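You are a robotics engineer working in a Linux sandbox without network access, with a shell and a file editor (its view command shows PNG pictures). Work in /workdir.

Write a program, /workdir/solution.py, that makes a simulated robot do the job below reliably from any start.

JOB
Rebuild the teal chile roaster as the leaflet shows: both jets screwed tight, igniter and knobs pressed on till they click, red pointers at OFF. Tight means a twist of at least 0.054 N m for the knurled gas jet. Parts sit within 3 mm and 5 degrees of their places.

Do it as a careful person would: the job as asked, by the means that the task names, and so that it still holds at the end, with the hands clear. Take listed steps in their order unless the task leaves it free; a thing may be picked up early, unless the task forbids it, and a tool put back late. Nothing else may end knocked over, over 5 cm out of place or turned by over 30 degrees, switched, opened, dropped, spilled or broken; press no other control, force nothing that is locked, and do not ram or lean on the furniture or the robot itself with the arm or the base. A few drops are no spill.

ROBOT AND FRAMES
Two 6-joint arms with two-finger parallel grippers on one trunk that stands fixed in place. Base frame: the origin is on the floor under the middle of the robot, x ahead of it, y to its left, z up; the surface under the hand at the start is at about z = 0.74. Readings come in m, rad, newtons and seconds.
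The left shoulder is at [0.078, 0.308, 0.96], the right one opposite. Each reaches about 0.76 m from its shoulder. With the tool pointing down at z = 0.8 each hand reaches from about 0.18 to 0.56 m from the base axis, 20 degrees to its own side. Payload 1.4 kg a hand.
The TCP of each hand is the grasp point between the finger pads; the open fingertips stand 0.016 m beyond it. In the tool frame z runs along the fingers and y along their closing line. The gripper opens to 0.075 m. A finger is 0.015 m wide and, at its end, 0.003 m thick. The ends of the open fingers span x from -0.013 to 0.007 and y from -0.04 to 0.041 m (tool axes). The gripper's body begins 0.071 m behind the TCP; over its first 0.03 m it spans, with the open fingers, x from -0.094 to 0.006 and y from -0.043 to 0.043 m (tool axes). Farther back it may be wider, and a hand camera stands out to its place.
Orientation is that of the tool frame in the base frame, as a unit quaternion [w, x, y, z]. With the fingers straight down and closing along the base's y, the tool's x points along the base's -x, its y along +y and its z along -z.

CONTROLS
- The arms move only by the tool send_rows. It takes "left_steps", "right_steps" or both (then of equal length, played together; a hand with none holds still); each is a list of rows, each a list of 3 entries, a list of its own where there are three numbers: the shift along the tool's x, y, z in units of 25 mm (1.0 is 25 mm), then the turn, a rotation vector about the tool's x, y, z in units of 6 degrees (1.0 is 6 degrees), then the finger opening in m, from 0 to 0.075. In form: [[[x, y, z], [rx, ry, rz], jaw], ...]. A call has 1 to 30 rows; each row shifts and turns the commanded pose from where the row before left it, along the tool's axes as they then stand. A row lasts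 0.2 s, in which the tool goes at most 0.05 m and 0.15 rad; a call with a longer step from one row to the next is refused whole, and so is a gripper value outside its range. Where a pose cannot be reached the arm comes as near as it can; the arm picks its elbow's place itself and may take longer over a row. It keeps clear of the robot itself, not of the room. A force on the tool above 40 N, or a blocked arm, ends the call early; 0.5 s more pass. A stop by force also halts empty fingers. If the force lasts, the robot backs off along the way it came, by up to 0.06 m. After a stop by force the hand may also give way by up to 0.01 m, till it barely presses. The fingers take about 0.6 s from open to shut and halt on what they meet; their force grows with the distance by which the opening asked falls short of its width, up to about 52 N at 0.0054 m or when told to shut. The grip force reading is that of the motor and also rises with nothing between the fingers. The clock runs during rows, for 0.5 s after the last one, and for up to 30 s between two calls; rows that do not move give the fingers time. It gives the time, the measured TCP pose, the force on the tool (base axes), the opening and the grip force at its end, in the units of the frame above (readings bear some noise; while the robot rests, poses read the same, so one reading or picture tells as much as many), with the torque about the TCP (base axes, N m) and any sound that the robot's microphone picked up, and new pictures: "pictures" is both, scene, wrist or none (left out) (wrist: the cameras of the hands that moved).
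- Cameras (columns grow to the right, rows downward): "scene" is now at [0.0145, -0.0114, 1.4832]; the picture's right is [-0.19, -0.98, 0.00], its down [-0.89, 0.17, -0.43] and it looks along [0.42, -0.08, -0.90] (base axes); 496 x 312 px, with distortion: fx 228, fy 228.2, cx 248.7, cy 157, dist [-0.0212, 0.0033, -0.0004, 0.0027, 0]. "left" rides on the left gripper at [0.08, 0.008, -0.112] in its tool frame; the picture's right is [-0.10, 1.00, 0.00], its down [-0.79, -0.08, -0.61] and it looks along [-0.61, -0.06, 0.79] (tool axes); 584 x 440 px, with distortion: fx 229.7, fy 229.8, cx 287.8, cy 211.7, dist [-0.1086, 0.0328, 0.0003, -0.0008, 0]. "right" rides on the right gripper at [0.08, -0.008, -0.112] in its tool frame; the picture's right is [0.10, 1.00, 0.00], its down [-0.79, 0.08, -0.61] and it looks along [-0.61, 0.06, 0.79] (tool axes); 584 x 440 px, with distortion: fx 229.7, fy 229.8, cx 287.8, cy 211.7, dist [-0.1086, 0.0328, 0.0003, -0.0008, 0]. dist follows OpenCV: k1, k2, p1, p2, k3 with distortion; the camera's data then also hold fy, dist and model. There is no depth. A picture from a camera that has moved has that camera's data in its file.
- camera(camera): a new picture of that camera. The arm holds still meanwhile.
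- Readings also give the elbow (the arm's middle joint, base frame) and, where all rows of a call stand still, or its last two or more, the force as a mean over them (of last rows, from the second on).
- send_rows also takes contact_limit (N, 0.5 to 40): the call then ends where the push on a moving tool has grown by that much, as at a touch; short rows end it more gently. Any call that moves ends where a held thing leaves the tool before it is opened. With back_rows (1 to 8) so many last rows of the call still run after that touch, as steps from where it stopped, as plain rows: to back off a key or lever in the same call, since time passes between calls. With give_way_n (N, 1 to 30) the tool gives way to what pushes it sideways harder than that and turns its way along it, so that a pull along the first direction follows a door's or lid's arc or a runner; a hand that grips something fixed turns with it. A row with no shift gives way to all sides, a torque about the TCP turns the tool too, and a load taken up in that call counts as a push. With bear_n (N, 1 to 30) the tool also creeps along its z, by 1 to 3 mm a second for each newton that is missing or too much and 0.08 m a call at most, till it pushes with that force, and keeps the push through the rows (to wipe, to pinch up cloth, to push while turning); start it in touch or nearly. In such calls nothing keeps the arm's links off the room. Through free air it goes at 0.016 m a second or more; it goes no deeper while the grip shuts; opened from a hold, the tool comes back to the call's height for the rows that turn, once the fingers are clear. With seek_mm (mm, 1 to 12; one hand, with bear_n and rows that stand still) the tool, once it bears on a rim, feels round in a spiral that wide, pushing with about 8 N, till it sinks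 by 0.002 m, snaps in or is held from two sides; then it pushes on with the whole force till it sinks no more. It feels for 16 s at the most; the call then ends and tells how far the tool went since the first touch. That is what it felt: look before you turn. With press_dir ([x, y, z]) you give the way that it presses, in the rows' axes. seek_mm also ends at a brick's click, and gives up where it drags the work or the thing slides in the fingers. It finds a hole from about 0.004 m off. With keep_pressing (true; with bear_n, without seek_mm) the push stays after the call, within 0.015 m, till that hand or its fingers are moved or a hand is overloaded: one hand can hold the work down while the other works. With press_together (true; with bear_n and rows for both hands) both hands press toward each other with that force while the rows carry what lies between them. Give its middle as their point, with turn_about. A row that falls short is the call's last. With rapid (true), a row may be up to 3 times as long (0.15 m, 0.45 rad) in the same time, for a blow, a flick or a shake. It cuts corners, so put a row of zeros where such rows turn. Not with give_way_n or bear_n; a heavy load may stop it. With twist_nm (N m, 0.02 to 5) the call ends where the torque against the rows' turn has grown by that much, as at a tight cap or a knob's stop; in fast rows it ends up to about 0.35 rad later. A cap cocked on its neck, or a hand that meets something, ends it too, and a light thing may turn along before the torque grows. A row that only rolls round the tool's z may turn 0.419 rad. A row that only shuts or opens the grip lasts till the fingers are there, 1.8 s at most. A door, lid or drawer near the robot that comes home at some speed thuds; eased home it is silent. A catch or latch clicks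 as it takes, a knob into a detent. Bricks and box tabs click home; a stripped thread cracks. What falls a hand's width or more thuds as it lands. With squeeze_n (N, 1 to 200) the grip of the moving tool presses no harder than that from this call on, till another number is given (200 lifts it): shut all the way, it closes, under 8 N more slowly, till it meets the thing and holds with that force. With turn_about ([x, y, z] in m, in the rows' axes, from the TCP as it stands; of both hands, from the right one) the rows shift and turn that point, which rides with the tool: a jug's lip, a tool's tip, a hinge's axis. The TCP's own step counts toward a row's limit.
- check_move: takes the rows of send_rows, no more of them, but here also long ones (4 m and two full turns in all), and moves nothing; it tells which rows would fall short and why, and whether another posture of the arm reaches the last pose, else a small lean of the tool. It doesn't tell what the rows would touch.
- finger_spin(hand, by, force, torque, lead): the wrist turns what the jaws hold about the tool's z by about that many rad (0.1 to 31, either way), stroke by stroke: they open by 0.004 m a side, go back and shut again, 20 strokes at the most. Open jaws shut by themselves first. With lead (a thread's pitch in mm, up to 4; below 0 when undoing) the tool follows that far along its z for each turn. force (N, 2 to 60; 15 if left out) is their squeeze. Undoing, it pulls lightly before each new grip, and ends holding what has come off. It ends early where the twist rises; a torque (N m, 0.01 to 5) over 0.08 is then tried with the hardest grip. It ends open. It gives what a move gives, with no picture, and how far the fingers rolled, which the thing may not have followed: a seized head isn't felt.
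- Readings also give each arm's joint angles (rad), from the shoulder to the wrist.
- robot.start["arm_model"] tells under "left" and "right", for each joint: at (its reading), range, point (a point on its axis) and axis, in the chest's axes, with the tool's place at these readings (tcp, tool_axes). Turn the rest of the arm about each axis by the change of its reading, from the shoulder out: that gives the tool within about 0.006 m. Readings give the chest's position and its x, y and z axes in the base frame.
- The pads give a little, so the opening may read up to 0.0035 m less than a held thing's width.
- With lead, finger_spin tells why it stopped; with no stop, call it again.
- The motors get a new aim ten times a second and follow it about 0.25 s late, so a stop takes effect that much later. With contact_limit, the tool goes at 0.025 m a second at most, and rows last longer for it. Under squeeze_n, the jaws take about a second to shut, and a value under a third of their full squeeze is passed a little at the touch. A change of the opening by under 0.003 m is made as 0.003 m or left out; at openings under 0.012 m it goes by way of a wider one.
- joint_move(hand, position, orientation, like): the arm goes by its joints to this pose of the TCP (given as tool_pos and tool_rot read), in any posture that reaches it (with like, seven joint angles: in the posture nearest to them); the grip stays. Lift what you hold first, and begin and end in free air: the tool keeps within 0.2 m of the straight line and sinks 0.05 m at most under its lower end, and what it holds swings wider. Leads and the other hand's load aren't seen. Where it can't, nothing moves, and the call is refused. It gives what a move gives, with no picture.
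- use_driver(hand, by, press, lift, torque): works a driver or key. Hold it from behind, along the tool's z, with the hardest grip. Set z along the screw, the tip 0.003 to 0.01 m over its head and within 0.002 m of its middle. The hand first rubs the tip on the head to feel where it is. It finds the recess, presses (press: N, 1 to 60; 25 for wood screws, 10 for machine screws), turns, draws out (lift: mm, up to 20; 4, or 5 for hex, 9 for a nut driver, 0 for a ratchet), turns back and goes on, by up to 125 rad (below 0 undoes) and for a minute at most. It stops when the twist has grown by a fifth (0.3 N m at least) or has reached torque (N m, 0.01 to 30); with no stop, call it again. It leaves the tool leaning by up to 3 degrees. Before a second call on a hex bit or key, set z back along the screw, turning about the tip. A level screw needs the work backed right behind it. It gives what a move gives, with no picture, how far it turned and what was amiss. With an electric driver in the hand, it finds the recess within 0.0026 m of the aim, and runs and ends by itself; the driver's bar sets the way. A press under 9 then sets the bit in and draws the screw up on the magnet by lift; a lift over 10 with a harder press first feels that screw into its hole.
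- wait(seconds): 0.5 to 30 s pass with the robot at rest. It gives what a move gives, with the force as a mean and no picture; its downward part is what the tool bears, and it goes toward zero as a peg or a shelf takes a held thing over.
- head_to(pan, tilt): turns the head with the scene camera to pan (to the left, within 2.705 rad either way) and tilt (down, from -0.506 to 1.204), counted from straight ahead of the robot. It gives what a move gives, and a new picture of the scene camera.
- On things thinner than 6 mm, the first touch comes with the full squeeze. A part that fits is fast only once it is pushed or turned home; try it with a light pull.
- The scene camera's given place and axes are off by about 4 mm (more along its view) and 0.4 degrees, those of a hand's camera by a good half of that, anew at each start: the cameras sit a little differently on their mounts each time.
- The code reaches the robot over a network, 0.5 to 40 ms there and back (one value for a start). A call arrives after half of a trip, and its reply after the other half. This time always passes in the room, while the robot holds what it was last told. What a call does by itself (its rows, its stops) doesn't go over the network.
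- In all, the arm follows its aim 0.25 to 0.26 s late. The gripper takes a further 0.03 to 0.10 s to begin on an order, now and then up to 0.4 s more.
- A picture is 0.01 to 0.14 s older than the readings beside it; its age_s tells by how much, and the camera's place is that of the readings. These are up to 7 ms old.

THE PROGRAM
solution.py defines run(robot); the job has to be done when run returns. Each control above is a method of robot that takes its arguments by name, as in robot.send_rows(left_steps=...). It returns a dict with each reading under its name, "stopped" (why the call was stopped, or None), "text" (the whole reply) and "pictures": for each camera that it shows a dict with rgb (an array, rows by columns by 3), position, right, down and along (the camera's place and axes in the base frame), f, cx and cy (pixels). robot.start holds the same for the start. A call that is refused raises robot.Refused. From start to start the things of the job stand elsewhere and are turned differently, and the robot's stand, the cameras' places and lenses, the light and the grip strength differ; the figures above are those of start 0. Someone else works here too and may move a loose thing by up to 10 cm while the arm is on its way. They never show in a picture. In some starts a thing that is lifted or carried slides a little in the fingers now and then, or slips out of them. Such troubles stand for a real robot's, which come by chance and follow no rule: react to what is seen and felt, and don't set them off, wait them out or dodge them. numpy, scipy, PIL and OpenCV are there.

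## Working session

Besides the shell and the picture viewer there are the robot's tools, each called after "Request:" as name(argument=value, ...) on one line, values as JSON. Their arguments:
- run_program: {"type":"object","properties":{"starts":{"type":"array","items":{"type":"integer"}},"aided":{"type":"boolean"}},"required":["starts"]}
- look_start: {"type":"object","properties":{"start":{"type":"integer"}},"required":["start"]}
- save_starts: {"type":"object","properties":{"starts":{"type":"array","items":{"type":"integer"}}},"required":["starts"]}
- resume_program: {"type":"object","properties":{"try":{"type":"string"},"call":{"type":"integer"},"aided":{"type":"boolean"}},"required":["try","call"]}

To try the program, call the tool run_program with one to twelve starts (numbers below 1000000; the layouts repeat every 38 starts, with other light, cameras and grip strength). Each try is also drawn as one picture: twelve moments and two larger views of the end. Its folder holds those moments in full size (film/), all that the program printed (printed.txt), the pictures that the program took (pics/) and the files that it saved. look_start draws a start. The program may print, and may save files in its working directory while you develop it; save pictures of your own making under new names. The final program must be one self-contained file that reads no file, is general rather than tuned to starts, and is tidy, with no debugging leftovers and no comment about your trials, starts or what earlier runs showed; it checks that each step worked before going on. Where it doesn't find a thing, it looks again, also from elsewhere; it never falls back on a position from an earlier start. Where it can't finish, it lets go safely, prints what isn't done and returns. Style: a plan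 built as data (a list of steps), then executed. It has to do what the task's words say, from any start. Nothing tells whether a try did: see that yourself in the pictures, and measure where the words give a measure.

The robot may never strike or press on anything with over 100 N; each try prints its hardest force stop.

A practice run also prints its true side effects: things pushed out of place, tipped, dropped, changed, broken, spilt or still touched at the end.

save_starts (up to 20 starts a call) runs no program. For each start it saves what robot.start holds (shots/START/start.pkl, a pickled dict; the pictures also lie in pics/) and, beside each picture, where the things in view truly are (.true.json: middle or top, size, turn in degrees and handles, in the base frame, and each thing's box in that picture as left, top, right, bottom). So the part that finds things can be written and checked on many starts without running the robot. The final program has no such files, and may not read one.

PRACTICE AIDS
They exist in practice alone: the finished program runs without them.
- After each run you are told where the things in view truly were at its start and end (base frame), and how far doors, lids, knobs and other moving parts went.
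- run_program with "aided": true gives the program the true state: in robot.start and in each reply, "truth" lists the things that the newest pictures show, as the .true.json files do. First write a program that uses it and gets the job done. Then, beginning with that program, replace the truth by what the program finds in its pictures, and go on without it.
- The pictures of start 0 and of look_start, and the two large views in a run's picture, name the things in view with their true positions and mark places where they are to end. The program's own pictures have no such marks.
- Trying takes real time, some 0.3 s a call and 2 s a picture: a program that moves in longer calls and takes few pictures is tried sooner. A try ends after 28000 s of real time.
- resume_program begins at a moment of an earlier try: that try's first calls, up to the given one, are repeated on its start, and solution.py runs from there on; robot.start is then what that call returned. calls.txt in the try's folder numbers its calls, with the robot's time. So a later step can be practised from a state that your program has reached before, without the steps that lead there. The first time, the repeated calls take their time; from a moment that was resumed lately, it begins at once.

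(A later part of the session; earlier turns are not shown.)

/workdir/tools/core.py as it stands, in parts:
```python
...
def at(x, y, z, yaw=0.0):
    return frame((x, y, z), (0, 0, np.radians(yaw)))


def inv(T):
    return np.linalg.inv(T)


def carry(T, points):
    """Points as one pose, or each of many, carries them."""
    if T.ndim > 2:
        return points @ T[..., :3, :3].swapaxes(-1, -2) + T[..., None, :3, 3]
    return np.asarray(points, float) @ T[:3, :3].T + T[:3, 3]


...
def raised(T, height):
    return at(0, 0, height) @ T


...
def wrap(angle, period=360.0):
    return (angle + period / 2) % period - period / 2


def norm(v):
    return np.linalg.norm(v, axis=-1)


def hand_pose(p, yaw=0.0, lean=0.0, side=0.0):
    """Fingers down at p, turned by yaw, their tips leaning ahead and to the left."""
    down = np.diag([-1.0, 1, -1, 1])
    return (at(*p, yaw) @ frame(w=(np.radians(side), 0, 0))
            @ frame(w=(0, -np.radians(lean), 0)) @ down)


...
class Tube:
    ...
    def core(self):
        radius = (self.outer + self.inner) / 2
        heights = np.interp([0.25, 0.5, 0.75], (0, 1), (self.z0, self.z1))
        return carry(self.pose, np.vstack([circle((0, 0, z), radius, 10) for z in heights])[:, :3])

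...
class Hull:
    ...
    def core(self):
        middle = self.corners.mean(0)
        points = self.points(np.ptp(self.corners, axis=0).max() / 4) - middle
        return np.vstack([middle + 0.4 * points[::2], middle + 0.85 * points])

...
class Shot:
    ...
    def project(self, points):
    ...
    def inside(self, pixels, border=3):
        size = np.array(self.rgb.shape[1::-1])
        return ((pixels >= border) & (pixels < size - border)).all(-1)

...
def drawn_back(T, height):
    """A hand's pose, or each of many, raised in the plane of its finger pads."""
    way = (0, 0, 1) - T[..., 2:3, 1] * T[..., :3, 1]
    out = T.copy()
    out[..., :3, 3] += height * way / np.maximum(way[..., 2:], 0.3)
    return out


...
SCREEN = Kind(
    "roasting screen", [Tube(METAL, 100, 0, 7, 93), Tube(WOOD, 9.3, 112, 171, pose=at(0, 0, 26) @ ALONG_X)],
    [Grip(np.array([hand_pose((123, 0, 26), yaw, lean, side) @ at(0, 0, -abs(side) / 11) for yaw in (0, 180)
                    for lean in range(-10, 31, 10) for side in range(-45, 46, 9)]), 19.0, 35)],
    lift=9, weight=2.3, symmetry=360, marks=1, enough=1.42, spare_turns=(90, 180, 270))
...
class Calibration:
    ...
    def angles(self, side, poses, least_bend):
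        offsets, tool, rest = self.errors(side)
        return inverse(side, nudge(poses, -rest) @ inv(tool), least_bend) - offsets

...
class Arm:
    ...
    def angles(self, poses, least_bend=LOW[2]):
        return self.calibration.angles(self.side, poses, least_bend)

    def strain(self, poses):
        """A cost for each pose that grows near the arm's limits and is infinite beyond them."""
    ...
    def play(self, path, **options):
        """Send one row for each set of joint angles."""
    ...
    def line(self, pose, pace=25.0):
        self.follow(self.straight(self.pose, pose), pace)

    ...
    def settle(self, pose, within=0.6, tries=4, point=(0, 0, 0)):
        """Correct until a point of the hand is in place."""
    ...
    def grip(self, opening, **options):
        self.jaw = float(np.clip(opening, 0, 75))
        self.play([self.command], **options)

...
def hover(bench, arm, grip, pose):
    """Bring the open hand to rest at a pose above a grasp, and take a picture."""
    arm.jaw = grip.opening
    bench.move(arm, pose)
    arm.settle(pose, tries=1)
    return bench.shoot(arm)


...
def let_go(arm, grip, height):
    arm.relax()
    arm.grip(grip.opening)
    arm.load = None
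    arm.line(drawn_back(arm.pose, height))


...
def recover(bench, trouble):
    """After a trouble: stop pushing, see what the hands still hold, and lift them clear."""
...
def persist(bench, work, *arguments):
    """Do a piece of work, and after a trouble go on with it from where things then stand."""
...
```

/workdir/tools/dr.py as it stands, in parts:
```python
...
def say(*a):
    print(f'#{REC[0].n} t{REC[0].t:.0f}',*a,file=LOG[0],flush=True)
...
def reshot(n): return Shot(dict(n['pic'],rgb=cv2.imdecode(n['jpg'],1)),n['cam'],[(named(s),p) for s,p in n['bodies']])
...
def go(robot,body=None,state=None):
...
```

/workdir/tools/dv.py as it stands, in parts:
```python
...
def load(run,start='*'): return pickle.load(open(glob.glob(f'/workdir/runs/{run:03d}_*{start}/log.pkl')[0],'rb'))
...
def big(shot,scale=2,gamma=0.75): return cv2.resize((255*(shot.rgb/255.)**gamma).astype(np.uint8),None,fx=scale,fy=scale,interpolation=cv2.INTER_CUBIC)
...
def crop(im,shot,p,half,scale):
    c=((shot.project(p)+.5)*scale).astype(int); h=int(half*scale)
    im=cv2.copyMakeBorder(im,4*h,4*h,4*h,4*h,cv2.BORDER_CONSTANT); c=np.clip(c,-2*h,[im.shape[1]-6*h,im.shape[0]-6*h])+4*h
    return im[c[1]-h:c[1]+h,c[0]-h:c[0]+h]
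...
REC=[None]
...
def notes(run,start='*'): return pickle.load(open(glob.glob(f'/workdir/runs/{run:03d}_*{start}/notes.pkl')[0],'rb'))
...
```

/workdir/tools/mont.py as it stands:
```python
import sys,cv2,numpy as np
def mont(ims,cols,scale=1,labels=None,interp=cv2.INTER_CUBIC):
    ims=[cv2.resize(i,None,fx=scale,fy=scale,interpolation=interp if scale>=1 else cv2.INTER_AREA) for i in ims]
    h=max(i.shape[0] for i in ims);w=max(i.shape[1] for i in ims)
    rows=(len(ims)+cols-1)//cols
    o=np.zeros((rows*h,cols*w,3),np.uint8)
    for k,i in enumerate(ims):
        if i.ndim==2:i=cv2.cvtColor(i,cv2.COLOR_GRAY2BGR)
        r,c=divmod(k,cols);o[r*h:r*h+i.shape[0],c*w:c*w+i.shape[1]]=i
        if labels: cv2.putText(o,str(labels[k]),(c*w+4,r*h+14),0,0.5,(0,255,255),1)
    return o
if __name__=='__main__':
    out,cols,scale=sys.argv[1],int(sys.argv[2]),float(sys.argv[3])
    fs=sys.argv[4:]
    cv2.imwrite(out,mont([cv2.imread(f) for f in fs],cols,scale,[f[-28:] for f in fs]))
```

```bash
cd /workdir; cat > /tmp/g.py <<'E'
import pickle,re,glob
for run in ('045','046'):
  for d in sorted(glob.glob(f'/workdir/runs/{run}_start*')):
    L=pickle.load(open(d+'/log.pkl','rb')); T=open(d+'/log.txt').read()
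    if 'lay the screen' not in T: continue
    T=T[T.index('lay the screen'):]; out=[]
    for l in T.split('\n'):
        m=re.match(r'#(\d+) t\d+ route \S+ (\w+) .*\) \((.*)\)',l)
        if m: side=m[2]; g=m[3]
        m=re.match(r'#(\d+) t\d+ gripped',l)
        if m: out.append('\n    grip %s F%.0f %s :'%(side[0],L[int(m[1])-1][2][side+'_grip_force'],g[g.index('|'):]))
        m=re.match(r'#(\d+) t\d+ load roasting.*tilt (\d+) dyaw',l)
        if m: out.append(m[2])
    print(d[-11:],*out)
E
python /tmp/g.py | cut -c1-110; cat tools/dv.py | head -40
```

```text
/046_start0 
    grip r F52 | yaw -89.0 tilt 36.0 : 2 1 2 2 
    grip r F52 | yaw 57.3 tilt 0.3 : 2 2 3 3 
    grip r F52 | yaw -18.6 tilt 0.3 : 0 0 0 0
046_start10 
    grip r F51 | yaw -93.0 tilt 18.0 : 1 1 2 2
046_start11 
    grip r F50 | yaw 31.4 tilt 20.5 : 11 1 1 1 1 
    grip r F50 | yaw 149.4 tilt 0.5 : 0 0 1 1 
    grip r F50 | yaw -165.8 tilt 0.7 : 3 3 3 3 
    grip r F50 | yaw 167.4 tilt 0.7 : 1 1 1 1 
    grip r F50 | yaw 147.6 tilt 0.9 : 0 1 1 1
046_start12 
    grip r F56 | yaw -90.2 tilt 27.0 : 42 17 1 1 2 2 
    grip r F56 | yaw 132.5 tilt 0.6 : 31 31 23 36 36 75 75 61 61 55 54 49 49
046_start19 
    grip r F55 | yaw -91.2 tilt 36.0 : 1 1 2 2
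"""dev helpers around core"""
import sys; sys.path.insert(0,'/workdir/tools')
from core import *
import core, pickle, glob, time, os
from mont import mont
np.set_printoptions(precision=1,suppress=True,linewidth=170)
def save(f,im): cv2.imwrite('/workdir/v/'+f,im[...,::-1])
def load(run,start='*'): return pickle.load(open(glob.glob(f'/workdir/runs/{run:03d}_*{start}/log.pkl')[0],'rb'))
def fmt(T): return '(%.1f %.1f %.1f | yaw %.1f tilt %.1f)'%(*T[:3,3],yaw_of(T),tilt_of(T))
def fmtw(d): return '(%.1f %.1f %.1f | %.1f %.1f %.1f)'%(*d[:3],*np.degrees(d[3:]))
def true_roaster(truth):
    t=[t for t in truth if t['name']=='chile roaster'][0]
    return at(t['centre'][0]*1000,t['centre'][1]*1000,800,t['yaw']+90)@at(21.7,0,0)
def dots(im,px,col,scale,r=6):
    for q in px:
        if np.isfinite(q).all() and abs(q).max()<2000: cv2.circle(im,tuple((((q+.5)*scale-.5)*8).round().astype(int)),r,col,-1,cv2.LINE_AA,3)
def big(shot,scale=2,gamma=0.75): return cv2.resize((255*(shot.rgb/255.)**gamma).astype(np.uint8),None,fx=scale,fy=scale,interpolation=cv2.INTER_CUBIC)
def draw(shot,model,pose,scale=2,im=None):
    im=big(shot,scale) if im is None else im
    P,px,n,off,w=model.measure(shot,pose,2); ok=(w>0.2)&(abs(off)<1)
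    dots(im,px[ok],(0,255,0),scale); dots(im,px[~ok],(255,0,0),scale); return im
def wire(shot,shape,pose,scale=2,im=None,col=(255,0,255),step=2,hide=True):
    im=big(shot,scale) if im is None else im
    P=carry(pose,np.vstack([s.edges(carry(inv(pose),shot.eye),step) for s in shape])[:,:3])
    if hide:
        r=P-shot.eye; P=P[cast([(shape,pose)],shot.eye,r/norm(r)[:,None])[0]>norm(r)-0.5]
    dots(im,shot.project(P),col,scale,5); return im
def crop(im,shot,p,half,scale):
    c=((shot.project(p)+.5)*scale).astype(int); h=int(half*scale)
    im=cv2.copyMakeBorder(im,4*h,4*h,4*h,4*h,cv2.BORDER_CONSTANT); c=np.clip(c,-2*h,[im.shape[1]-6*h,im.shape[0]-6*h])+4*h
    return im[c[1]-h:c[1]+h,c[0]-h:c[0]+h]
class Fake:
    def __init__(s,start): s.start=start

class Rec:
    """records calls, keeps truth, numbers calls"""
    def __init__(s,robot): s._r=robot; s.start=robot.start; s.log=[('start',{},robot.start)]; s.n=0; s.truth=list(robot.start.get('truth') or []); s.t=0; s.notes=[]
    def __getstate__(s): return dict(start=s.start,n=s.n,truth=s.truth,t=s.t)
    def __setstate__(s,d): s.__dict__.update(d); s.log=[]; s.notes=[]
    def __getattr__(s,name):Traceback (most recent call last):
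  File "/tmp/g.py", line 11, in <module>
    if m: out.append('\n    grip %s F%.0f %s :'%(side[0],L[int(m[1])-1][2][side+'_grip_force'],g[g.index('|'):]))
                                                         ~~~~~~~~~~~~~~~~~^^^^^^^^^^^^^^^^^^^^
KeyError: 'right_grip_force'
```

```bash
cd /workdir; sed -n 40,80p tools/dv.py; ls runs/046_start12 runs/046_start12/film; python - <<'E'
import pickle
L=pickle.load(open('/workdir/runs/046_start12/log.pkl','rb'))
for n,k,r in L:
    if r.get('truth') and n=='head_to':
        for t in r['truth']: print(t['name'],t['centre'],t['size'],t['yaw'],t['tilt'])
        break
E
```

```text
    def __getattr__(s,name):
        if name.startswith('_'): raise AttributeError(name)
        if name=='Refused': return s._r.Refused
        def f(**k):
            r=getattr(s._r,name)(**k); s.n+=1; s.log.append((name,k,r)); s.t=r.get('time_s',s.t)
            if r.get('truth'): s.truth=r['truth']
            extra=' | '.join(l for l in r['text'].split('\n') if l.strip() and not l.startswith(('left_','right_','chest','time_s','head pan','left joints','right joints')))
            if extra and name not in('camera','head_to') or r.get('stopped'): print(f'   #{s.n} t{s.t:.0f} {name}: {extra[:400]}')
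            return r
        return f
REC=[None]
def say(*a): print(f'#{REC[0].n} t{REC[0].t:.0f}',*a,flush=True)
def _note(tag,*a):
    rec=REC[0]
    if len(a)>=3 and isinstance(a[2],Fit):
        shot,model,fit=a[:3]; say(tag,fmt(fit.pose),'score %.2f n %d'%(fit.score,fit.count),*[fmtw(x) if isinstance(x,np.ndarray) and x.shape==(6,) else x for x in a[3:]])
        keep(tag,shot,fit.pose)
    else: say(tag,*[fmt(x) if isinstance(x,np.ndarray) and x.shape==(4,4) else fmtw(x) if isinstance(x,np.ndarray) and x.shape==(6,) else '%.2f'%x if isinstance(x,float) else x for x in a])
def keep(tag,shot,pose=None,**k):
    rec=REC[0]
    rec.notes.append(dict(tag=tag,n=rec.n,pic=dict(rgb=shot.rgb,f=shot.focal[0],fy=shot.focal[1],cx=shot.centre[0],cy=shot.centre[1],dist=shot.dist),cam=shot.pose.copy(),bodies=list(shot.bodies),pose=pose,truth=rec.truth,**k))
core.note=_note
def reshot(n): return Shot(n['pic'],n['cam'],n['bodies'])
def notes(run,start='*'): return pickle.load(open(glob.glob(f'/workdir/runs/{run:03d}_*{start}/notes.pkl')[0],'rb'))
def begin(robot,state=None):
    if state:
        b=pickle.load(open(glob.glob('/workdir/runs/'+state)[0],'rb')); b.robot._r=robot; REC[0]=b.robot; return b
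    REC[0]=Rec(robot); return Bench(REC[0])
def mark(b,tag=''):
    pickle.dump(b,open(f'state{REC[0].n}.pkl','wb')); say('== checkpoint',tag)
def end():
    rec=REC[0]; pickle.dump(rec.notes,open('notes.pkl','wb'))
    pickle.dump([(n,k,{a:b for a,b in r.items() if a!='pictures'}) for n,k,r in rec.log],open('log.pkl','wb'))
def things(name): return [t for t in REC[0].truth if t['name']==name]
def show(arm,tag,T=None):
    r=arm.reply; h=arm.side; J=forward(h,arm.q)[1]; W=np.linalg.solve(J.T,STIFFNESS*(arm.command-arm.bias-arm.q))
    say(tag,h,fmt(arm.pose),'' if T is None else 'err '+fmtw(twist(arm.pose,T)),'F',np.array(r.get(h+'_mean force',r[h+'_wrist_force'])),'Fk',W[:3],'Tz',r[h+'_torque'][2],'w %.1f'%arm.width,'g',r[h+'_grip_force'])
def plane(shot,T,xr,yr,res=0.2,step=10,gamma=0.6,vertical=False):
    """picture laid on the x-y plane of T (or its x-z plane), x to the right, y/z up, with a grid"""
    xs=np.arange(xr[0],xr[1],res); ys=np.arange(yr[1],yr[0],-res); X,Y=np.meshgrid(xs,ys)
    P=np.stack([X,0*X,Y] if vertical else [X,Y,0*X],-1)
runs/046_start12:
calls.txt
film
film.png
log.pkl
log.txt
notes.pkl
pics
printed.txt
solution.py

runs/046_start12/film:
00_0s.png
01_50s.png
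02_123s.png
03_199s.png
04_313s.png
05_598s.png
06_744s.png
07_1018s.png
08_1257s.png
09_1555s.png
10_2123s.png
11_2328s.png
chile roaster [0.573, -0.05, 0.779] [0.25, 0.296, 0.077] -90.0 0
burner body [0.714, 0.18, 0.767] [0.112, 0.112, 0.043] -4.0 7
large flame ring [0.647, 0.317, 0.753] [0.112, 0.112, 0.014] -90.0 0
large flame cover [0.498, 0.315, 0.752] [0.12, 0.12, 0.012] -90.0 0
small flame ring [0.53, 0.133, 0.753] [0.038, 0.036, 0.014] -90.0 0
small flame cover [0.53, 0.205, 0.753] [0.044, 0.044, 0.014] -90.0 0
pan support [0.464, -0.335, 0.784] [0.062, 0.008, 0.077] -180.0 0
pan support [0.464, -0.375, 0.784] [0.062, 0.008, 0.077] -180.0 0
pan support [0.464, -0.415, 0.784] [0.062, 0.008, 0.077] -180.0 0
pan support [0.464, -0.455, 0.784] [0.062, 0.008, 0.077] -180.0 0
roasting screen [0.623, -0.334, 0.758] [0.272, 0.2, 0.036] -90.0 0
knurled gas jet [0.422, -0.235, 0.77] [0.015, 0.015, 0.016] -90.0 0
knurled gas jet [0.468, -0.235, 0.77] [0.015, 0.015, 0.016] -90.0 0
spark igniter [0.497, -0.293, 0.746] [0.012, 0.012, 0.032] 75.0 90
gas knob [0.4, 0.128, 0.758] [0.04, 0.038, 0.028] 127.0 15
gas knob [0.445, 0.209, 0.76] [0.04, 0.038, 0.028] -125.0 0
```

View /workdir/start0/pics/000_scene.png

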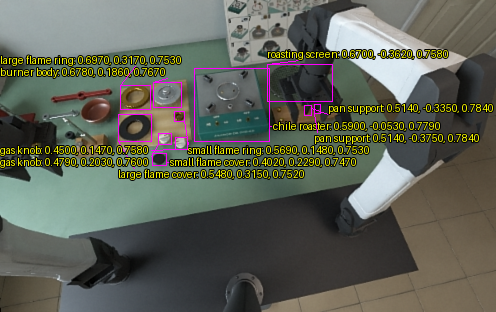

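```bash
cd /workdir; grep -n "def part_pose" -A14 tools/dv.py; cat > solution.py <<'E'
import sys; sys.path.insert(0,'/workdir/tools')
from dr import *
TR=[(123,0,0,0,180),(130,0,0,0,180),(136,7,0,0,180),(123,-7,0,0,180),(130,0,27,0,180),(130,0,45,0,180),(130,0,0,30,180),(130,0,0,-30,180),(135,0,0,55,180),
    (123,0,0,0,0),(118,0,0,0,0),(118,7,0,0,0),(118,0,0,30,0),(118,0,0,-30,0),(123,0,0,0,180)]
def body(b):
    core.persist(b,get_bearings)
    arm=b.arms[1]; grip=SCREEN.grips[0]
    def tr(): return [t for t in REC[0].truth if t['name']=='roasting screen'][0]
    def true_pose(y):
        t=tr(); return at(1000*t['centre'][0],1000*t['centre'][1],740,y+wrap(t['yaw']-y,180))@at(-36,0,0)
    b.robot.head_to(pan=-0.2,tilt=0.95)
    P=true_pose(-90)
    def take(G):
        hover(b,arm,grip,drawn_back(G,30)); arm.line(G); arm.settle(G,0.8,2); arm.grip(0,squeeze_n=200); arm.weight=2.3; arm.held=inv(G)@P
    g=hand_pose((130,0,26),180,0,0)
    g=min([hand_pose((130,0,26),180,0,s)@at(0,0,-3) for s in (36,-36)],key=lambda g:arm.strain(P@g))
    take(P@g); arm.line(raised(P@g,190)); Q=at(300,-130,740,-60)
    arm.line(raised(Q@g,190)); arm.line(Q@g,15); arm.settle(Q@g,1,2); let_go(arm,grip,40)
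    for x,d,side,lean,yaw in TR:
        b.robot.head_to(pan=-0.2,tilt=1.1); P=true_pose(-60)
        G=min([P@hand_pose((x,0,26),yaw,lean,s)@at(0,0,d-abs(s)/11) for s in (side,-side)],key=arm.strain)
        if arm.strain(G)==np.inf: say('TRIAL',(x,d,side,lean,yaw),'unreachable',arm.angles(G)); continue
        try:
            take(G); w=arm.width; f=arm.reply['right_grip_force']; arm.line(raised(G,90)); out=[]
            for sq in (200,42,34,27,21,16,12):
                arm.play([arm.command]*6,squeeze_n=sq); b.robot.camera(camera='scene'); out.append(tr()['tilt'])
                if out[-1]>9: break
            say('TRIAL',(x,d,side,lean,yaw),'w%.1f F%.0f'%(w,f),out)
            arm.line(G,15); arm.settle(G,1,1); let_go(arm,grip,40)
        except Trouble as e: say('TRIAL',e); core.recover(b,e)
def run(robot): go(robot,body)
E
```

```text
158:def part_pose(t):
159-    c=1000*np.array(t['centre']); n=t['name']; h={'knurled gas jet':16,'spark igniter':32,'burner body':43,'large flame cover':12,'pan support':77,'gas knob':28,'roasting screen':36}.get(n,14)
160-    if n=='spark igniter' and t['tilt']>45: return at(*c,t['yaw'])@frame(w=(0,np.pi/2,0))@at(0,0,-16)
161-    T=at(*c,t['yaw'])@at(0,0,-h/2)
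162-    if n=='pan support': return T@at(0,0,0,180)@at(-19.5,0,0)
163-    if n=='roasting screen': return T@at(-36,0,0)
164-    return T@at(0,0,0,90)
165-def set32(): return pickle.load(open('/workdir/tools/set32.pkl','rb'))
166-def setshot(o): return Shot(o['pic'],o['cam'],[(hand_shape(o['width']),o['hand'])] if 'hand' in o else [])
```

Request:
run_program(starts=[12,27,32,0], aided=true)

```text
start 12: the program ran to its end; ended at 420 s after 283 calls; force stops 0; side effects: none; picture: runs/047_start12/film.png
truly, at the start (base frame, m): chile roaster middle [0.573, -0.05, 0.779], turned -90.0 degrees; burner body middle [0.714, 0.18, 0.767], turned -4.0 degrees; large flame ring middle [0.647, 0.317, 0.753], turned -90.0 degrees; large flame cover middle [0.498, 0.315, 0.752], turned -90.0 degrees; small flame ring middle [0.53, 0.133, 0.753], turned -90.0 degrees; small flame cover middle [0.53, 0.205, 0.753], turned -90.0 degrees; pan support middle [0.464, -0.335, 0.784], turned -180.0 degrees; pan support middle [0.464, -0.375, 0.784], turned -180.0 degrees; pan support middle [0.464, -0.415, 0.784], turned -180.0 degrees; pan support middle [0.464, -0.455, 0.784], turned -180.0 degrees; roasting screen middle [0.623, -0.334, 0.758], turned -90.0 degrees; knurled gas jet middle [0.422, -0.235, 0.77], turned -90.0 degrees; knurled gas jet middle [0.468, -0.235, 0.77], turned -90.0 degrees; spark igniter middle [0.497, -0.293, 0.746], turned 75.0 degrees; gas knob middle [0.4, 0.128, 0.758], turned 127.0 degrees; gas knob middle [0.445, 0.209, 0.76], turned -125.0 degrees
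truly, at the end (base frame, m): chile roaster middle [0.573, -0.05, 0.779], turned -90.0 degrees; burner body middle [0.714, 0.18, 0.767], turned -4.0 degrees; large flame ring middle [0.647, 0.317, 0.753], turned -90.0 degrees; large flame cover middle [0.498, 0.315, 0.752], turned -90.0 degrees; small flame ring middle [0.53, 0.133, 0.753], turned -90.0 degrees; small flame cover middle [0.53, 0.205, 0.753], turned -90.0 degrees; pan support middle [0.464, -0.337, 0.785], turned 180.0 degrees; pan support middle [0.464, -0.375, 0.784], turned 180.0 degrees; roasting screen middle [0.29, -0.014, 0.758], turned -68.0 degrees; knurled gas jet middle [0.422, -0.235, 0.77], turned -90.0 degrees; knurled gas jet middle [0.468, -0.235, 0.77], turned -90.0 degrees; spark igniter middle [0.497, -0.293, 0.746], turned 75.0 degrees; gas knob middle [0.4, 0.128, 0.758], turned 127.0 degrees; gas knob middle [0.445, 0.209, 0.76], turned -125.0 degrees; mill spindle middle [0.445, 0.448, 0.838], turned -90.0 degrees; crank washer middle [0.445, 0.498, 0.778], turned -90.0 degrees

start 27: the program ran to its end; ended at 396 s after 255 calls; force stops 1, the hardest at 40 N; side effects: none; picture: runs/047_start27/film.png
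truly, at the start (base frame, m): chile roaster middle [0.541, 0.047, 0.779], turned -96.0 degrees; burner body middle [0.647, 0.271, 0.767], turned -90.0 degrees; large flame ring middle [0.647, 0.417, 0.753], turned -90.0 degrees; large flame cover middle [0.498, 0.415, 0.752], turned -90.0 degrees; small flame cover middle [0.53, 0.305, 0.753], turned -90.0 degrees; pan support middle [0.464, -0.235, 0.784], turned -180.0 degrees; pan support middle [0.464, -0.275, 0.784], turned -180.0 degrees; pan support middle [0.464, -0.315, 0.784], turned -180.0 degrees; pan support middle [0.464, -0.355, 0.784], turned -180.0 degrees; roasting screen middle [0.622, -0.25, 0.758], turned -90.0 degrees; knurled gas jet middle [0.422, -0.135, 0.77], turned -90.0 degrees; knurled gas jet middle [0.468, -0.135, 0.77], turned -90.0 degrees; spark igniter middle [0.504, -0.165, 0.746], turned -133.0 degrees; gas knob middle [0.445, 0.237, 0.76], turned -65.0 degrees; gas knob middle [0.445, 0.309, 0.76], turned -125.0 degrees; parts stand middle [0.445, -0.245, 0.751], turned -90.0 degrees
truly, at the end (base frame, m): chile roaster middle [0.541, 0.047, 0.779], turned -96.0 degrees; burner body middle [0.647, 0.271, 0.767], turned -90.0 degrees; large flame ring middle [0.647, 0.417, 0.753], turned -90.0 degrees; large flame cover middle [0.498, 0.415, 0.752], turned -90.0 degrees; small flame ring middle [0.53, 0.233, 0.753], turned -90.0 degrees; small flame cover middle [0.53, 0.305, 0.753], turned -90.0 degrees; pan support middle [0.463, -0.22, 0.784], turned 171.0 degrees; pan support middle [0.457, -0.259, 0.784], turned 171.0 degrees; pan support middle [0.45, -0.299, 0.784], turned 171.0 degrees; pan support middle [0.444, -0.338, 0.784], turned 171.0 degrees; roasting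 screen middle [0.297, -0.106, 0.758], turned -39.0 degrees; knurled gas jet middle [0.437, -0.115, 0.77], turned -99.0 degrees; knurled gas jet middle [0.482, -0.122, 0.77], turned -99.0 degrees; spark igniter middle [0.514, -0.174, 0.746], turned -43.0 degrees; gas knob middle [0.445, 0.237, 0.76], turned -65.0 degrees; gas knob middle [0.445, 0.309, 0.76], turned -125.0 degrees

start 32: the program ran to its end; ended at 444 s after 309 calls; force stops 0; side effects: none; picture: runs/047_start32/film.png
truly, at the start (base frame, m): chile roaster middle [0.573, 0.05, 0.779], turned -90.0 degrees; burner body middle [0.657, 0.265, 0.767], turned 25.0 degrees; large flame ring middle [0.7, 0.423, 0.753], turned -176.0 degrees; large flame cover middle [0.498, 0.415, 0.752], turned -90.0 degrees; small flame ring middle [0.391, 0.395, 0.75], turned -7.0 degrees; small flame cover middle [0.515, 0.288, 0.753], turned -142.0 degrees; pan support middle [0.464, -0.235, 0.784], turned -180.0 degrees; pan support middle [0.464, -0.275, 0.784], turned -180.0 degrees; pan support middle [0.464, -0.315, 0.784], turned -180.0 degrees; pan support middle [0.464, -0.355, 0.784], turned -180.0 degrees; roasting screen middle [0.622, -0.25, 0.758], turned -90.0 degrees; knurled gas jet middle [0.422, -0.135, 0.77], turned -90.0 degrees; knurled gas jet middle [0.468, -0.135, 0.77], turned -90.0 degrees; spark igniter middle [0.497, -0.199, 0.746], turned -96.0 degrees; gas knob middle [0.39, 0.254, 0.754], turned 118.0 degrees; gas knob middle [0.353, 0.321, 0.754], turned -77.0 degrees
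truly, at the end (base frame, m): chile roaster middle [0.573, 0.051, 0.779], turned -90.0 degrees; burner body middle [0.657, 0.265, 0.767], turned 25.0 degrees; large flame ring middle [0.7, 0.423, 0.753], turned -176.0 degrees; large flame cover middle [0.498, 0.415, 0.752], turned -90.0 degrees; small flame ring middle [0.391, 0.395, 0.75], turned -7.0 degrees; small flame cover middle [0.515, 0.288, 0.753], turned -142.0 degrees; pan support middle [0.501, -0.239, 0.784], turned 172.0 degrees; roasting screen middle [0.294, -0.128, 0.758], turned -62.0 degrees; knurled gas jet middle [0.483, -0.134, 0.77], turned -100.0 degrees; knurled gas jet middle [0.52, -0.14, 0.77], turned -98.0 degrees; spark igniter middle [0.585, -0.206, 0.746], turned -7.0 degrees; gas knob middle [0.39, 0.254, 0.754], turned 118.0 degrees; gas knob middle [0.353, 0.321, 0.754], turned -77.0 degrees; parts stand middle [0.481, -0.247, 0.751], turned -98.0 degrees; mill spindle middle [0.445, 0.548, 0.838], turned -90.0 degrees; crank washer middle [0.445, 0.598, 0.778], turned -90.0 degrees

start 0: the program ran to its end; ended at 419 s after 291 calls; force stops 0; side effects: none; picture: runs/047_start0/film.png
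truly, at the start (base frame, m): chile roaster middle [0.59, -0.053, 0.779], turned -91.0 degrees; burner body middle [0.678, 0.186, 0.767], turned 2.0 degrees; large flame ring middle [0.697, 0.317, 0.753], turned -90.0 degrees; large flame cover middle [0.548, 0.315, 0.752], turned -90.0 degrees; small flame ring middle [0.569, 0.148, 0.753], turned -84.0 degrees; small flame cover middle [0.402, 0.229, 0.747], turned 67.0 degrees; pan support middle [0.514, -0.335, 0.784], turned -180.0 degrees; pan support middle [0.514, -0.375, 0.784], turned -180.0 degrees; pan support middle [0.514, -0.415, 0.784], turned -180.0 degrees; pan support middle [0.514, -0.455, 0.784], turned -180.0 degrees; roasting screen middle [0.67, -0.362, 0.758], turned -88.0 degrees; knurled gas jet middle [0.472, -0.235, 0.77], turned -90.0 degrees; knurled gas jet middle [0.518, -0.235, 0.77], turned -90.0 degrees; spark igniter middle [0.495, -0.285, 0.769], turned -90.0 degrees; gas knob middle [0.45, 0.147, 0.758], turned 2.0 degrees; gas knob middle [0.479, 0.203, 0.76], turned -170.0 degrees
truly, at the end (base frame, m): chile roaster middle [0.59, -0.053, 0.779], turned -91.0 degrees; burner body middle [0.678, 0.186, 0.767], turned 2.0 degrees; large flame ring middle [0.697, 0.317, 0.753], turned -90.0 degrees; large flame cover middle [0.548, 0.315, 0.752], turned -90.0 degrees; small flame ring middle [0.569, 0.148, 0.753], turned -84.0 degrees; small flame cover middle [0.402, 0.229, 0.747], turned 67.0 degrees; pan support middle [0.514, -0.335, 0.784], turned -180.0 degrees; pan support middle [0.514, -0.375, 0.784], turned -180.0 degrees; roasting screen middle [0.342, -0.098, 0.758], turned -89.0 degrees; knurled gas jet middle [0.472, -0.235, 0.77], turned -90.0 degrees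; knurled gas jet middle [0.518, -0.235, 0.77], turned -90.0 degrees; spark igniter middle [0.495, -0.285, 0.769], turned -90.0 degrees; gas knob middle [0.45, 0.147, 0.758], turned 2.0 degrees; gas knob middle [0.479, 0.203, 0.76], turned -170.0 degrees; parts stand middle [0.495, -0.345, 0.751], turned -90.0 degrees; mill spindle middle [0.495, 0.448, 0.838], turned -90.0 degrees
```

```bash
cd /workdir; for d in runs/047_*; do echo $d; grep -E "TRIAL|Error|\*\*" $d/log.txt | cut -c1-150; done
```

```text
runs/047_start0
#46 t82 TRIAL (123, 0, 0, 0, 180) w19.2 F52 [1, 0, 3, 24]
#67 t108 TRIAL (130, 0, 0, 0, 180) w19.2 F52 [0, 0, 1, 25]
#88 t133 TRIAL (136, 7, 0, 0, 180) w18.9 F52 [0, 0, 1, 23]
#108 t160 TRIAL (123, -7, 0, 0, 180) w19.2 F52 [0, 0, 20]
#128 t186 TRIAL (130, 0, 27, 0, 180) w19.2 F52 [1, 1, 13]
#138 t201    ** send_rows the right forearm leant on something, up to 13 N | stopped in row 5 (right hand): the arm was blocked (hand on something out
#138 t201 TRIAL the right arm stopped: stopped in row 5 (right hand): the arm was blocked (hand on something outside); the commanded pose is now the m
#150 t218 TRIAL (130, 0, 0, 30, 180) w19.6 F52 [24]
#166 t242 TRIAL (130, 0, 0, -30, 180) w19.2 F52 [14]
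#182 t267 TRIAL (135, 0, 0, 55, 180) w19.6 F52 [24]
#207 t303 TRIAL (123, 0, 0, 0, 0) w19.2 F52 [0, 0, 1, 4, 25]
#230 t331 TRIAL (118, 0, 0, 0, 0) w19.2 F53 [1, 1, 2, 4, 25]
#252 t359 TRIAL (118, 7, 0, 0, 0) w18.5 F52 [0, 0, 1, 25]
#258 t368 TRIAL (118, 0, 0, 30, 0) unreachable [ 0.5 -1.   1.9  1.  -0.5  2.2]
#269 t383 TRIAL (118, 0, 0, -30, 0) w19.2 F52 [25]
#286 t411 TRIAL (123, 0, 0, 0, 180) w19.2 F52 [24]
runs/047_start12
#40 t80 TRIAL (123, 0, 0, 0, 180) w18.7 F56 [25]
#56 t103 TRIAL (130, 0, 0, 0, 180) w18.7 F56 [25]
#76 t129 TRIAL (136, 7, 0, 0, 180) w18.0 F56 [0, 0, 25]
#96 t156 TRIAL (123, -7, 0, 0, 180) w19.2 F56 [6, 6, 25]
#111 t178 TRIAL (130, 0, 27, 0, 180) w19.2 F56 [24]
#117 t187 TRIAL (130, 0, 45, 0, 180) unreachable [ 0.4 -0.5  1.   1.7 -0.1 -1.6]
#128 t204 TRIAL (130, 0, 0, 30, 180) w19.4 F56 [22]
#148 t232 TRIAL (130, 0, 0, -30, 180) w18.7 F56 [8, 8, 24]
#154 t241 TRIAL (135, 0, 0, 55, 180) unreachable [ 0.  -0.8  1.6  1.3  0.8 -2.2]
#172 t267 TRIAL (123, 0, 0, 0, 0) w18.7 F56 [0, 0, 4, 26]
#196 t297 TRIAL (118, 0, 0, 0, 0) w19.0 F56 [0, 0, 2, 6, 25]
#218 t326 TRIAL (118, 7, 0, 0, 0) w18.0 F56 [0, 0, 0, 25]
#246 t360 TRIAL (118, 0, 0, 30, 0) w0.0 F42 [0, 0, 0, 0, 0, 0, 0]
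#261 t383 TRIAL (118, 0, 0, -30, 0) w18.7 F56 [25]
#278 t412 TRIAL (123, 0, 0, 0, 180) w18.5 F56 [15]
runs/047_start27
#41 t81 TRIAL (123, 0, 0, 0, 180) w19.3 F58 [25]
#57 t104 TRIAL (130, 0, 0, 0, 180) w19.1 F58 [24]
#79 t133 TRIAL (136, 7, 0, 0, 180) w18.5 F58 [1, 3, 5, 25]
#95 t156 TRIAL (123, -7, 0, 0, 180) w19.3 F58 [19]
#111 t180 TRIAL (130, 0, 27, 0, 180) w19.3 F58 [24]
#139 t218 TRIAL (130, 0, 45, 0, 180) w0.0 F44 [0, 0, 0, 0, 0, 0, 0]
#145 t230 TRIAL (130, 0, 0, 30, 180) unreachable [ 0.2 -0.8  1.4  1.3  0.4 -2.2]
#156 t246 TRIAL (130, 0, 0, -30, 180) w18.5 F58 [11]
#162 t256 TRIAL (135, 0, 0, 55, 180) unreachable [ 0.1 -0.4  1.   1.9  0.6 -2.5]
#172 t275    ** send_rows stopped in row 6 (right hand): the held thing left the tool; the commanded pose is now the measured one
#172 t275 TRIAL the right arm stopped: stopped in row 6 (right hand): the held thing left the tool; the commanded pose is now the measured one
#187 t293 TRIAL (118, 0, 0, 0, 0) w18.7 F58 [1, 26]
#202 t314 TRIAL (118, 7, 0, 0, 0) w18.5 F58 [20]
#218 t337 TRIAL (118, 0, 0, 30, 0) w19.3 F58 [20]
#246 t378 TRIAL (118, 0, 0, -30, 0) w35.1 F58 [0, 0, 0, 0, 0, 0, 0]
#253 t394    ** send_rows stopped in row 30 (right hand): the force on the tool passed its limit at 40 N (the readings are from after the stop); the c
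#253 t394 TRIAL the right arm stopped: stopped in row 30 (right hand): the force on the tool passed its limit at 40 N (the readings are from after the
runs/047_start32
#53 t93 TRIAL (123, 0, 0, 0, 180) w0.0 F46 [0, 0, 0, 0, 0, 0, 0]
#75 t122 TRIAL (130, 0, 0, 0, 180) w18.8 F59 [0, 1, 1, 25]
#99 t151 TRIAL (136, 7, 0, 0, 180) w18.5 F59 [0, 1, 1, 3, 24]
#117 t176 TRIAL (123, -7, 0, 0, 180) w19.3 F58 [0, 25]
#134 t200 TRIAL (130, 0, 27, 0, 180) w19.3 F59 [1, 13]
#148 t222    ** send_rows the right forearm leant on something, up to 5 N
#162 t234 TRIAL (130, 0, 45, 0, 180) w0.0 F45 [0, 0, 0, 0, 0, 0, 0]
#163 t236    ** send_rows the right forearm leant on something, up to 9 N
#164 t238    ** send_rows the right forearm leant on something, up to 10 N
#165 t239    ** send_rows the right forearm leant on something, up to 11 N
#166 t240    ** send_rows the right forearm leant on something, up to 11 N
#167 t242    ** send_rows the right forearm leant on something, up to 12 N
#168 t244 TRIAL (130, 0, 0, 30, 180) unreachable [ 0.  -1.1  2.   0.9  0.5 -2.2]
#179 t260 TRIAL (130, 0, 0, -30, 180) w19.3 F59 [13]
#185 t270 TRIAL (135, 0, 0, 55, 180) unreachable [-0.1 -0.8  1.6  1.4  0.7 -2.5]
#205 t298 TRIAL (123, 0, 0, 0, 0) w19.0 F59 [0, 1, 1, 8, 24]
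#229 t327 TRIAL (118, 0, 0, 0, 0) w19.0 F59 [0, 3, 3, 5, 25]
#253 t357 TRIAL (118, 7, 0, 0, 0) w18.2 F59 [0, 0, 0, 0, 25]
#269 t381 TRIAL (118, 0, 0, 30, 0) w19.3 F59 [13]
#285 t406 TRIAL (118, 0, 0, -30, 0) w19.3 F59 [25]
#304 t436 TRIAL (123, 0, 0, 0, 180) w18.8 F59 [0, 25]
```

```bash
cd /workdir; cat > /tmp/h.py <<'E'
import sys; sys.path.insert(0,'/workdir/tools')
from dr import *
ims=[];lab=[]
for st in (0,11,29,8,19,23):
    N=[n for n in notes(46,f'start{st}') if n['tag'].endswith('roasting screen') and n['tag'].startswith(('inspect','again','load'))]
    def d(n): return norm(carry(n['pose'],(120,0,20))-n['cam'][:3,3])
    N=[n for n in N if reshot(n).inside(reshot(n).project(carry(n['pose'],np.array([(100,0,0),(175,0,26)])))).all()]
    for tag in ('again','inspect'):
        M=sorted([n for n in N if n['tag'].startswith(tag)],key=d)
        if not M: continue
        n=M[0]; s=reshot(n); ims.append(crop(big(s,3),s,carry(n['pose'],(135,0,20)),66,3)[...,::-1]); lab.append(f"{st} #{n['n']} {tag} {d(n):.0f}")
cv2.imwrite('/workdir/v/a.png',mont(ims,4,1,lab))
E
python /tmp/h.py
```

```text
(no output)
```

View /workdir/v/a.png

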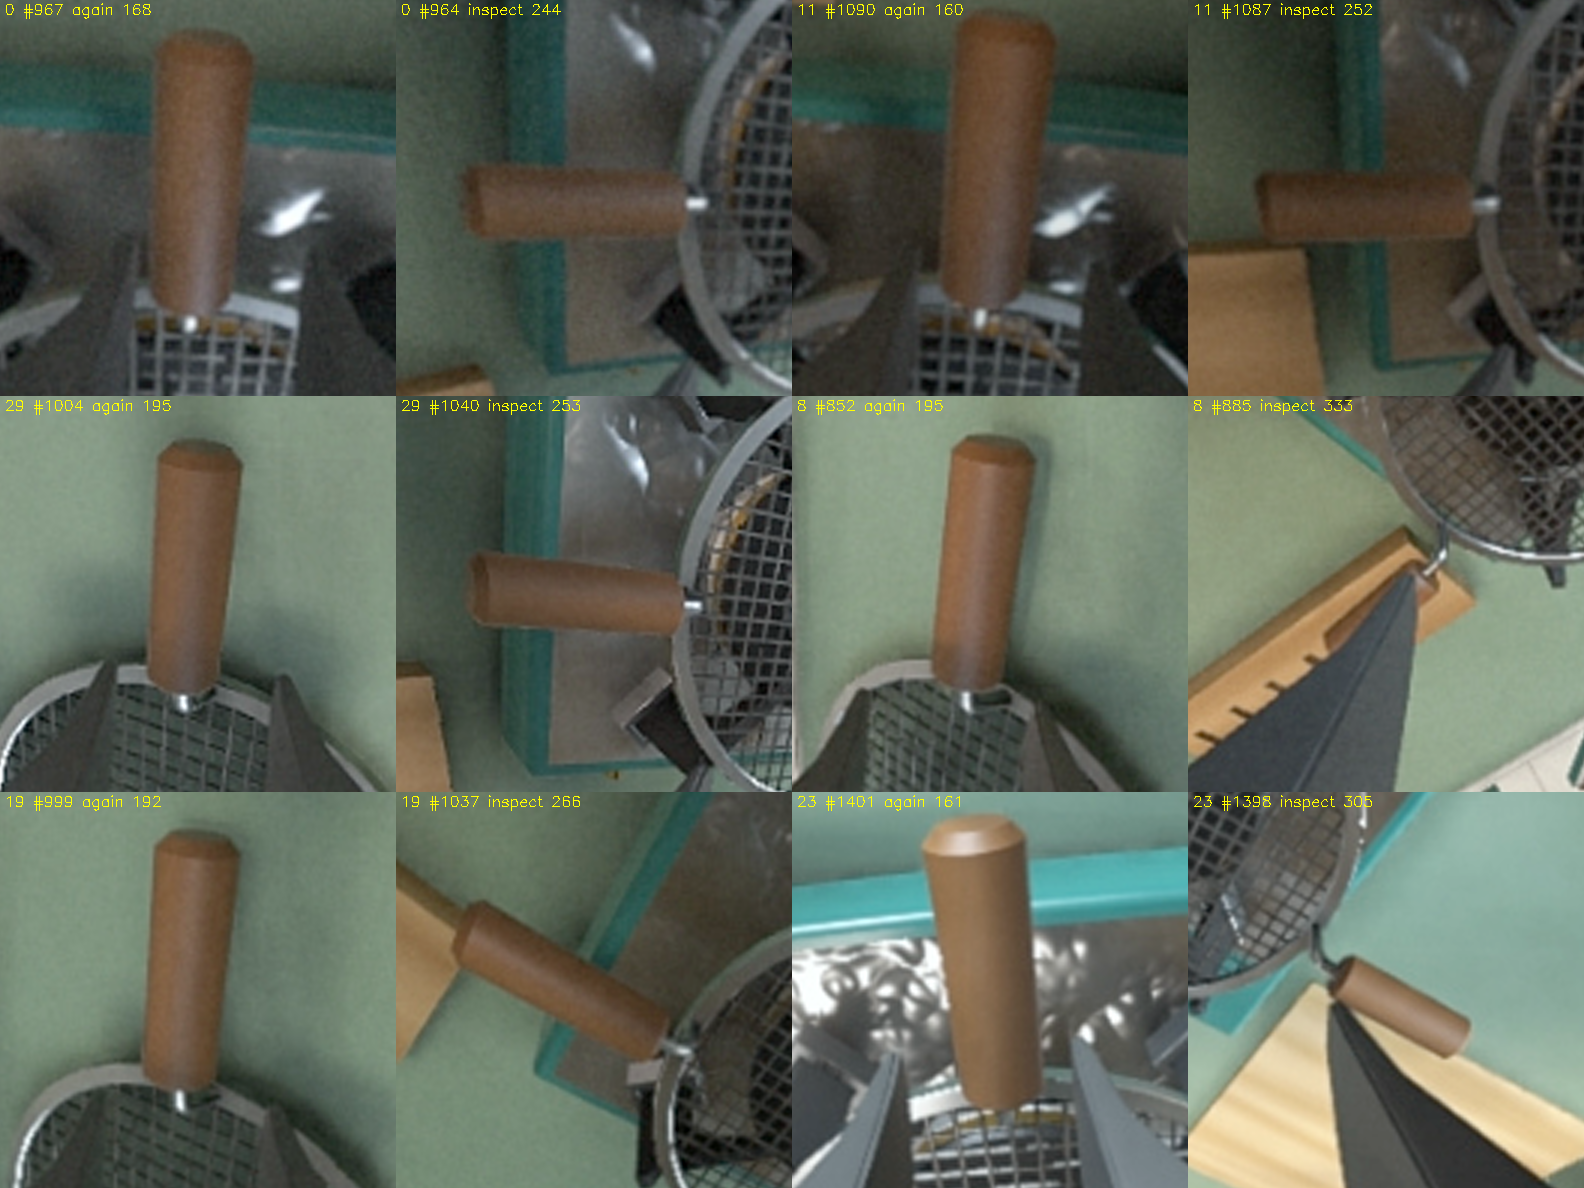

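```bash
cd /workdir; cat > /tmp/s.py <<'E'
import re,glob,numpy as np
for f in sorted(glob.glob('/workdir/runs/04[3-6]_start*/log.txt')):
    out=[]
    for l in open(f):
        m=re.match(r'#(\d+) t\d+ load ([a-z ]+) \(.*?\) s(\S+) n\d+ \((.*?)\)',l)
        if m and 'screen' not in m[2]:
            v=np.array(m[4].replace('|','').split(),float)
            if float(m[3])>0.4 and (np.linalg.norm(v[:3])>4 or np.linalg.norm(v[3:])>6): out.append('  #%s %s s%s (%s)'%(m[1],m[2],m[3],m[4]))
        if 'left the to' in l and '**' in l or 'no longer in' in l or 'thud' in l: out.append('  '+l.strip()[:90])
    if out: print(f.split('/')[-2],*out,sep='\n')
E
python /tmp/s.py | head -120
```

```text
043_start36
  #109 watched pan support s0.55 (-3.4 0.3 2.2 | 0.0 -0.5 -0.0)
044_start15
  #525 large flame cover s0.77 (-2.7 -0.4 2.6 | 1.4 6.7 1.9)
  #786 pan support s0.93 (-2.2 0.0 3.8 | -0.0 0.7 -0.0)
044_start16
  #498 large flame cover s0.72 (-6.6 -0.0 0.6 | 0.8 -0.9 3.2)
  #602 pan support s0.79 (-2.1 0.0 6.0 | -0.0 0.7 -0.0)
  #725 pan support s0.87 (-3.5 0.0 6.9 | -0.0 -0.1 -0.0)
044_start18
  #554 large flame ring s0.77 (-2.0 0.3 5.0 | -2.9 -8.1 1.5)
  #580 large flame cover s0.73 (-5.7 -0.3 0.9 | -0.3 -0.9 -2.7)
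044_start19
  #558 t998    ** send_rows stopped in row 11 (left hand): the held thing left the tool; the
  #630 large flame cover s0.82 (-7.0 -0.7 0.5 | 0.3 -1.7 3.3)
  #683 t1231    ** send_rows stopped in row 4 (left hand): the held thing left the tool; the
  #1243 t2334    ** send_rows stopped in row 12 (right hand): the held thing left the tool; 
  #1274 t2390    ** send_rows stopped in row 1 (right hand): the held thing left the tool; t
044_start21
  #485 large flame cover s0.69 (-4.3 -0.3 0.0 | 0.0 0.3 2.1)
  #552 small flame cover s0.71 (-6.0 -0.2 -1.2 | -0.2 -0.9 -0.0)
  #561 small flame cover s0.64 (5.0 0.1 0.6 | 0.1 -1.3 -0.1)
044_start8
  #444 t768    ** send_rows stopped in row 3 (left hand): the held thing left the tool; the 
  #461 large flame ring s0.53 (3.4 2.6 -7.8 | -4.4 0.3 -2.9)
  #481 large flame ring s0.62 (4.4 -1.5 2.0 | 2.2 3.9 -4.4)
  #511 large flame cover s0.72 (-2.1 -0.3 3.0 | 1.7 5.9 1.5)
  #887 t1640    ** send_rows stopped in row 4 (right hand): the held thing left the tool; th
046_start0
  #489 large flame cover s0.69 (-3.9 -0.3 1.9 | 1.0 0.8 1.9)
  #593 small flame cover s0.82 (-2.2 0.3 0.8 | 0.3 8.7 -0.1)
  #661 pan support s0.94 (4.4 -0.0 -3.0 | 0.0 1.1 0.0)
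046_start10
  #594 large flame cover s0.72 (-5.6 -0.2 1.3 | 0.6 -0.1 2.7)
  #1226 t2272    ** send_rows heard: thud
  #1467 t2579    ** send_rows heard: thud
046_start11
  #116 gas jet s0.82 (-5.8 0.4 -1.1 | -0.0 -0.7 0.0)
  #573 large flame cover s0.68 (-4.9 -0.5 1.1 | -0.3 0.5 2.4)
  #706 pan support s0.61 (-5.6 0.0 0.4 | -0.0 -1.2 -0.0)
  #813 pan support s0.78 (-5.2 0.0 1.0 | -0.0 -0.2 -0.0)
046_start12
  #618 large flame ring s0.83 (-6.0 0.2 0.2 | -0.1 -0.3 -2.9)
  #646 large flame cover s0.67 (-4.7 -0.5 2.3 | 1.5 0.5 2.3)
  #707 small flame cover s0.77 (-2.3 0.2 0.7 | 0.4 8.6 -0.1)
  #743 small flame cover s0.81 (-0.9 0.5 0.9 | -0.5 9.8 -0.0)
  #775 small flame cover s0.63 (2.5 0.3 0.9 | -0.6 8.9 0.1)
  #919 pan support s0.91 (-4.7 0.0 2.1 | -0.0 -0.2 -0.0)
046_start19
  #526 large flame ring s0.92 (-5.6 0.0 0.3 | -0.0 0.1 -2.7)
  #554 large flame cover s0.71 (-4.4 -0.7 1.6 | 1.3 3.8 2.3)
  #826 t1502    ** send_rows stopped in row 5 (right hand): the held thing left the tool; th
046_start22
  #531 large flame ring s0.80 (0.3 -1.6 3.8 | 2.9 -5.3 -3.1)
046_start23
  #547 large flame ring s0.96 (0.9 -1.5 3.9 | 3.0 -4.2 -2.6)
046_start27
  #358 gas jet s0.44 (-4.5 0.6 -1.0 | 0.0 -0.2 -0.0)
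  #619 large flame cover s0.76 (-4.0 -0.2 1.8 | 1.1 1.3 2.0)
  #745 pan support s0.69 (1.3 -0.0 5.9 | 0.0 11.4 -0.0)
  #826 pan support s0.82 (-5.0 0.0 1.9 | -0.0 0.4 -0.0)
  #1231 t2264    ** send_rows heard: thud
046_start29
  #513 large flame ring s0.95 (1.8 -1.4 4.7 | 2.7 0.2 -0.3)
  #825 pan support s0.87 (-2.2 0.0 5.2 | -0.0 0.5 0.0)
046_start32
  #455 gas jet s0.59 (4.1 0.1 0.8 | 0.1 0.2 -0.1)
  #599 large flame ring s0.59 (6.1 0.9 -3.0 | -1.3 5.7 -2.9)
  #627 large flame ring s0.82 (-5.8 0.0 0.3 | 0.2 0.6 -2.9)
  #655 large flame cover s0.84 (-5.5 -0.4 1.8 | 1.0 0.5 2.7)
046_start33
  #683 large flame cover s0.66 (-3.1 -1.0 3.2 | 3.3 4.0 1.7)
  #711 large flame cover s0.59 (-6.1 -0.1 -0.6 | 0.3 -0.3 -3.0)
  #739 large flame cover s0.69 (-3.4 0.5 4.4 | -3.4 3.3 -1.8)
  #766 large flame cover s0.69 (-5.9 -0.3 -0.4 | 0.5 0.6 -2.9)
  #796 large flame cover s0.72 (-5.8 -0.3 -0.3 | 0.1 0.7 -2.9)
  #826 large flame cover s0.71 (-6.0 -0.2 -0.5 | -0.2 1.3 -3.0)
  #884 small flame cover s0.70 (-2.5 -1.0 0.4 | -0.2 8.4 0.3)
046_start8
  #503 large flame cover s0.76 (-4.4 -0.0 1.1 | 0.9 0.3 2.2)
```

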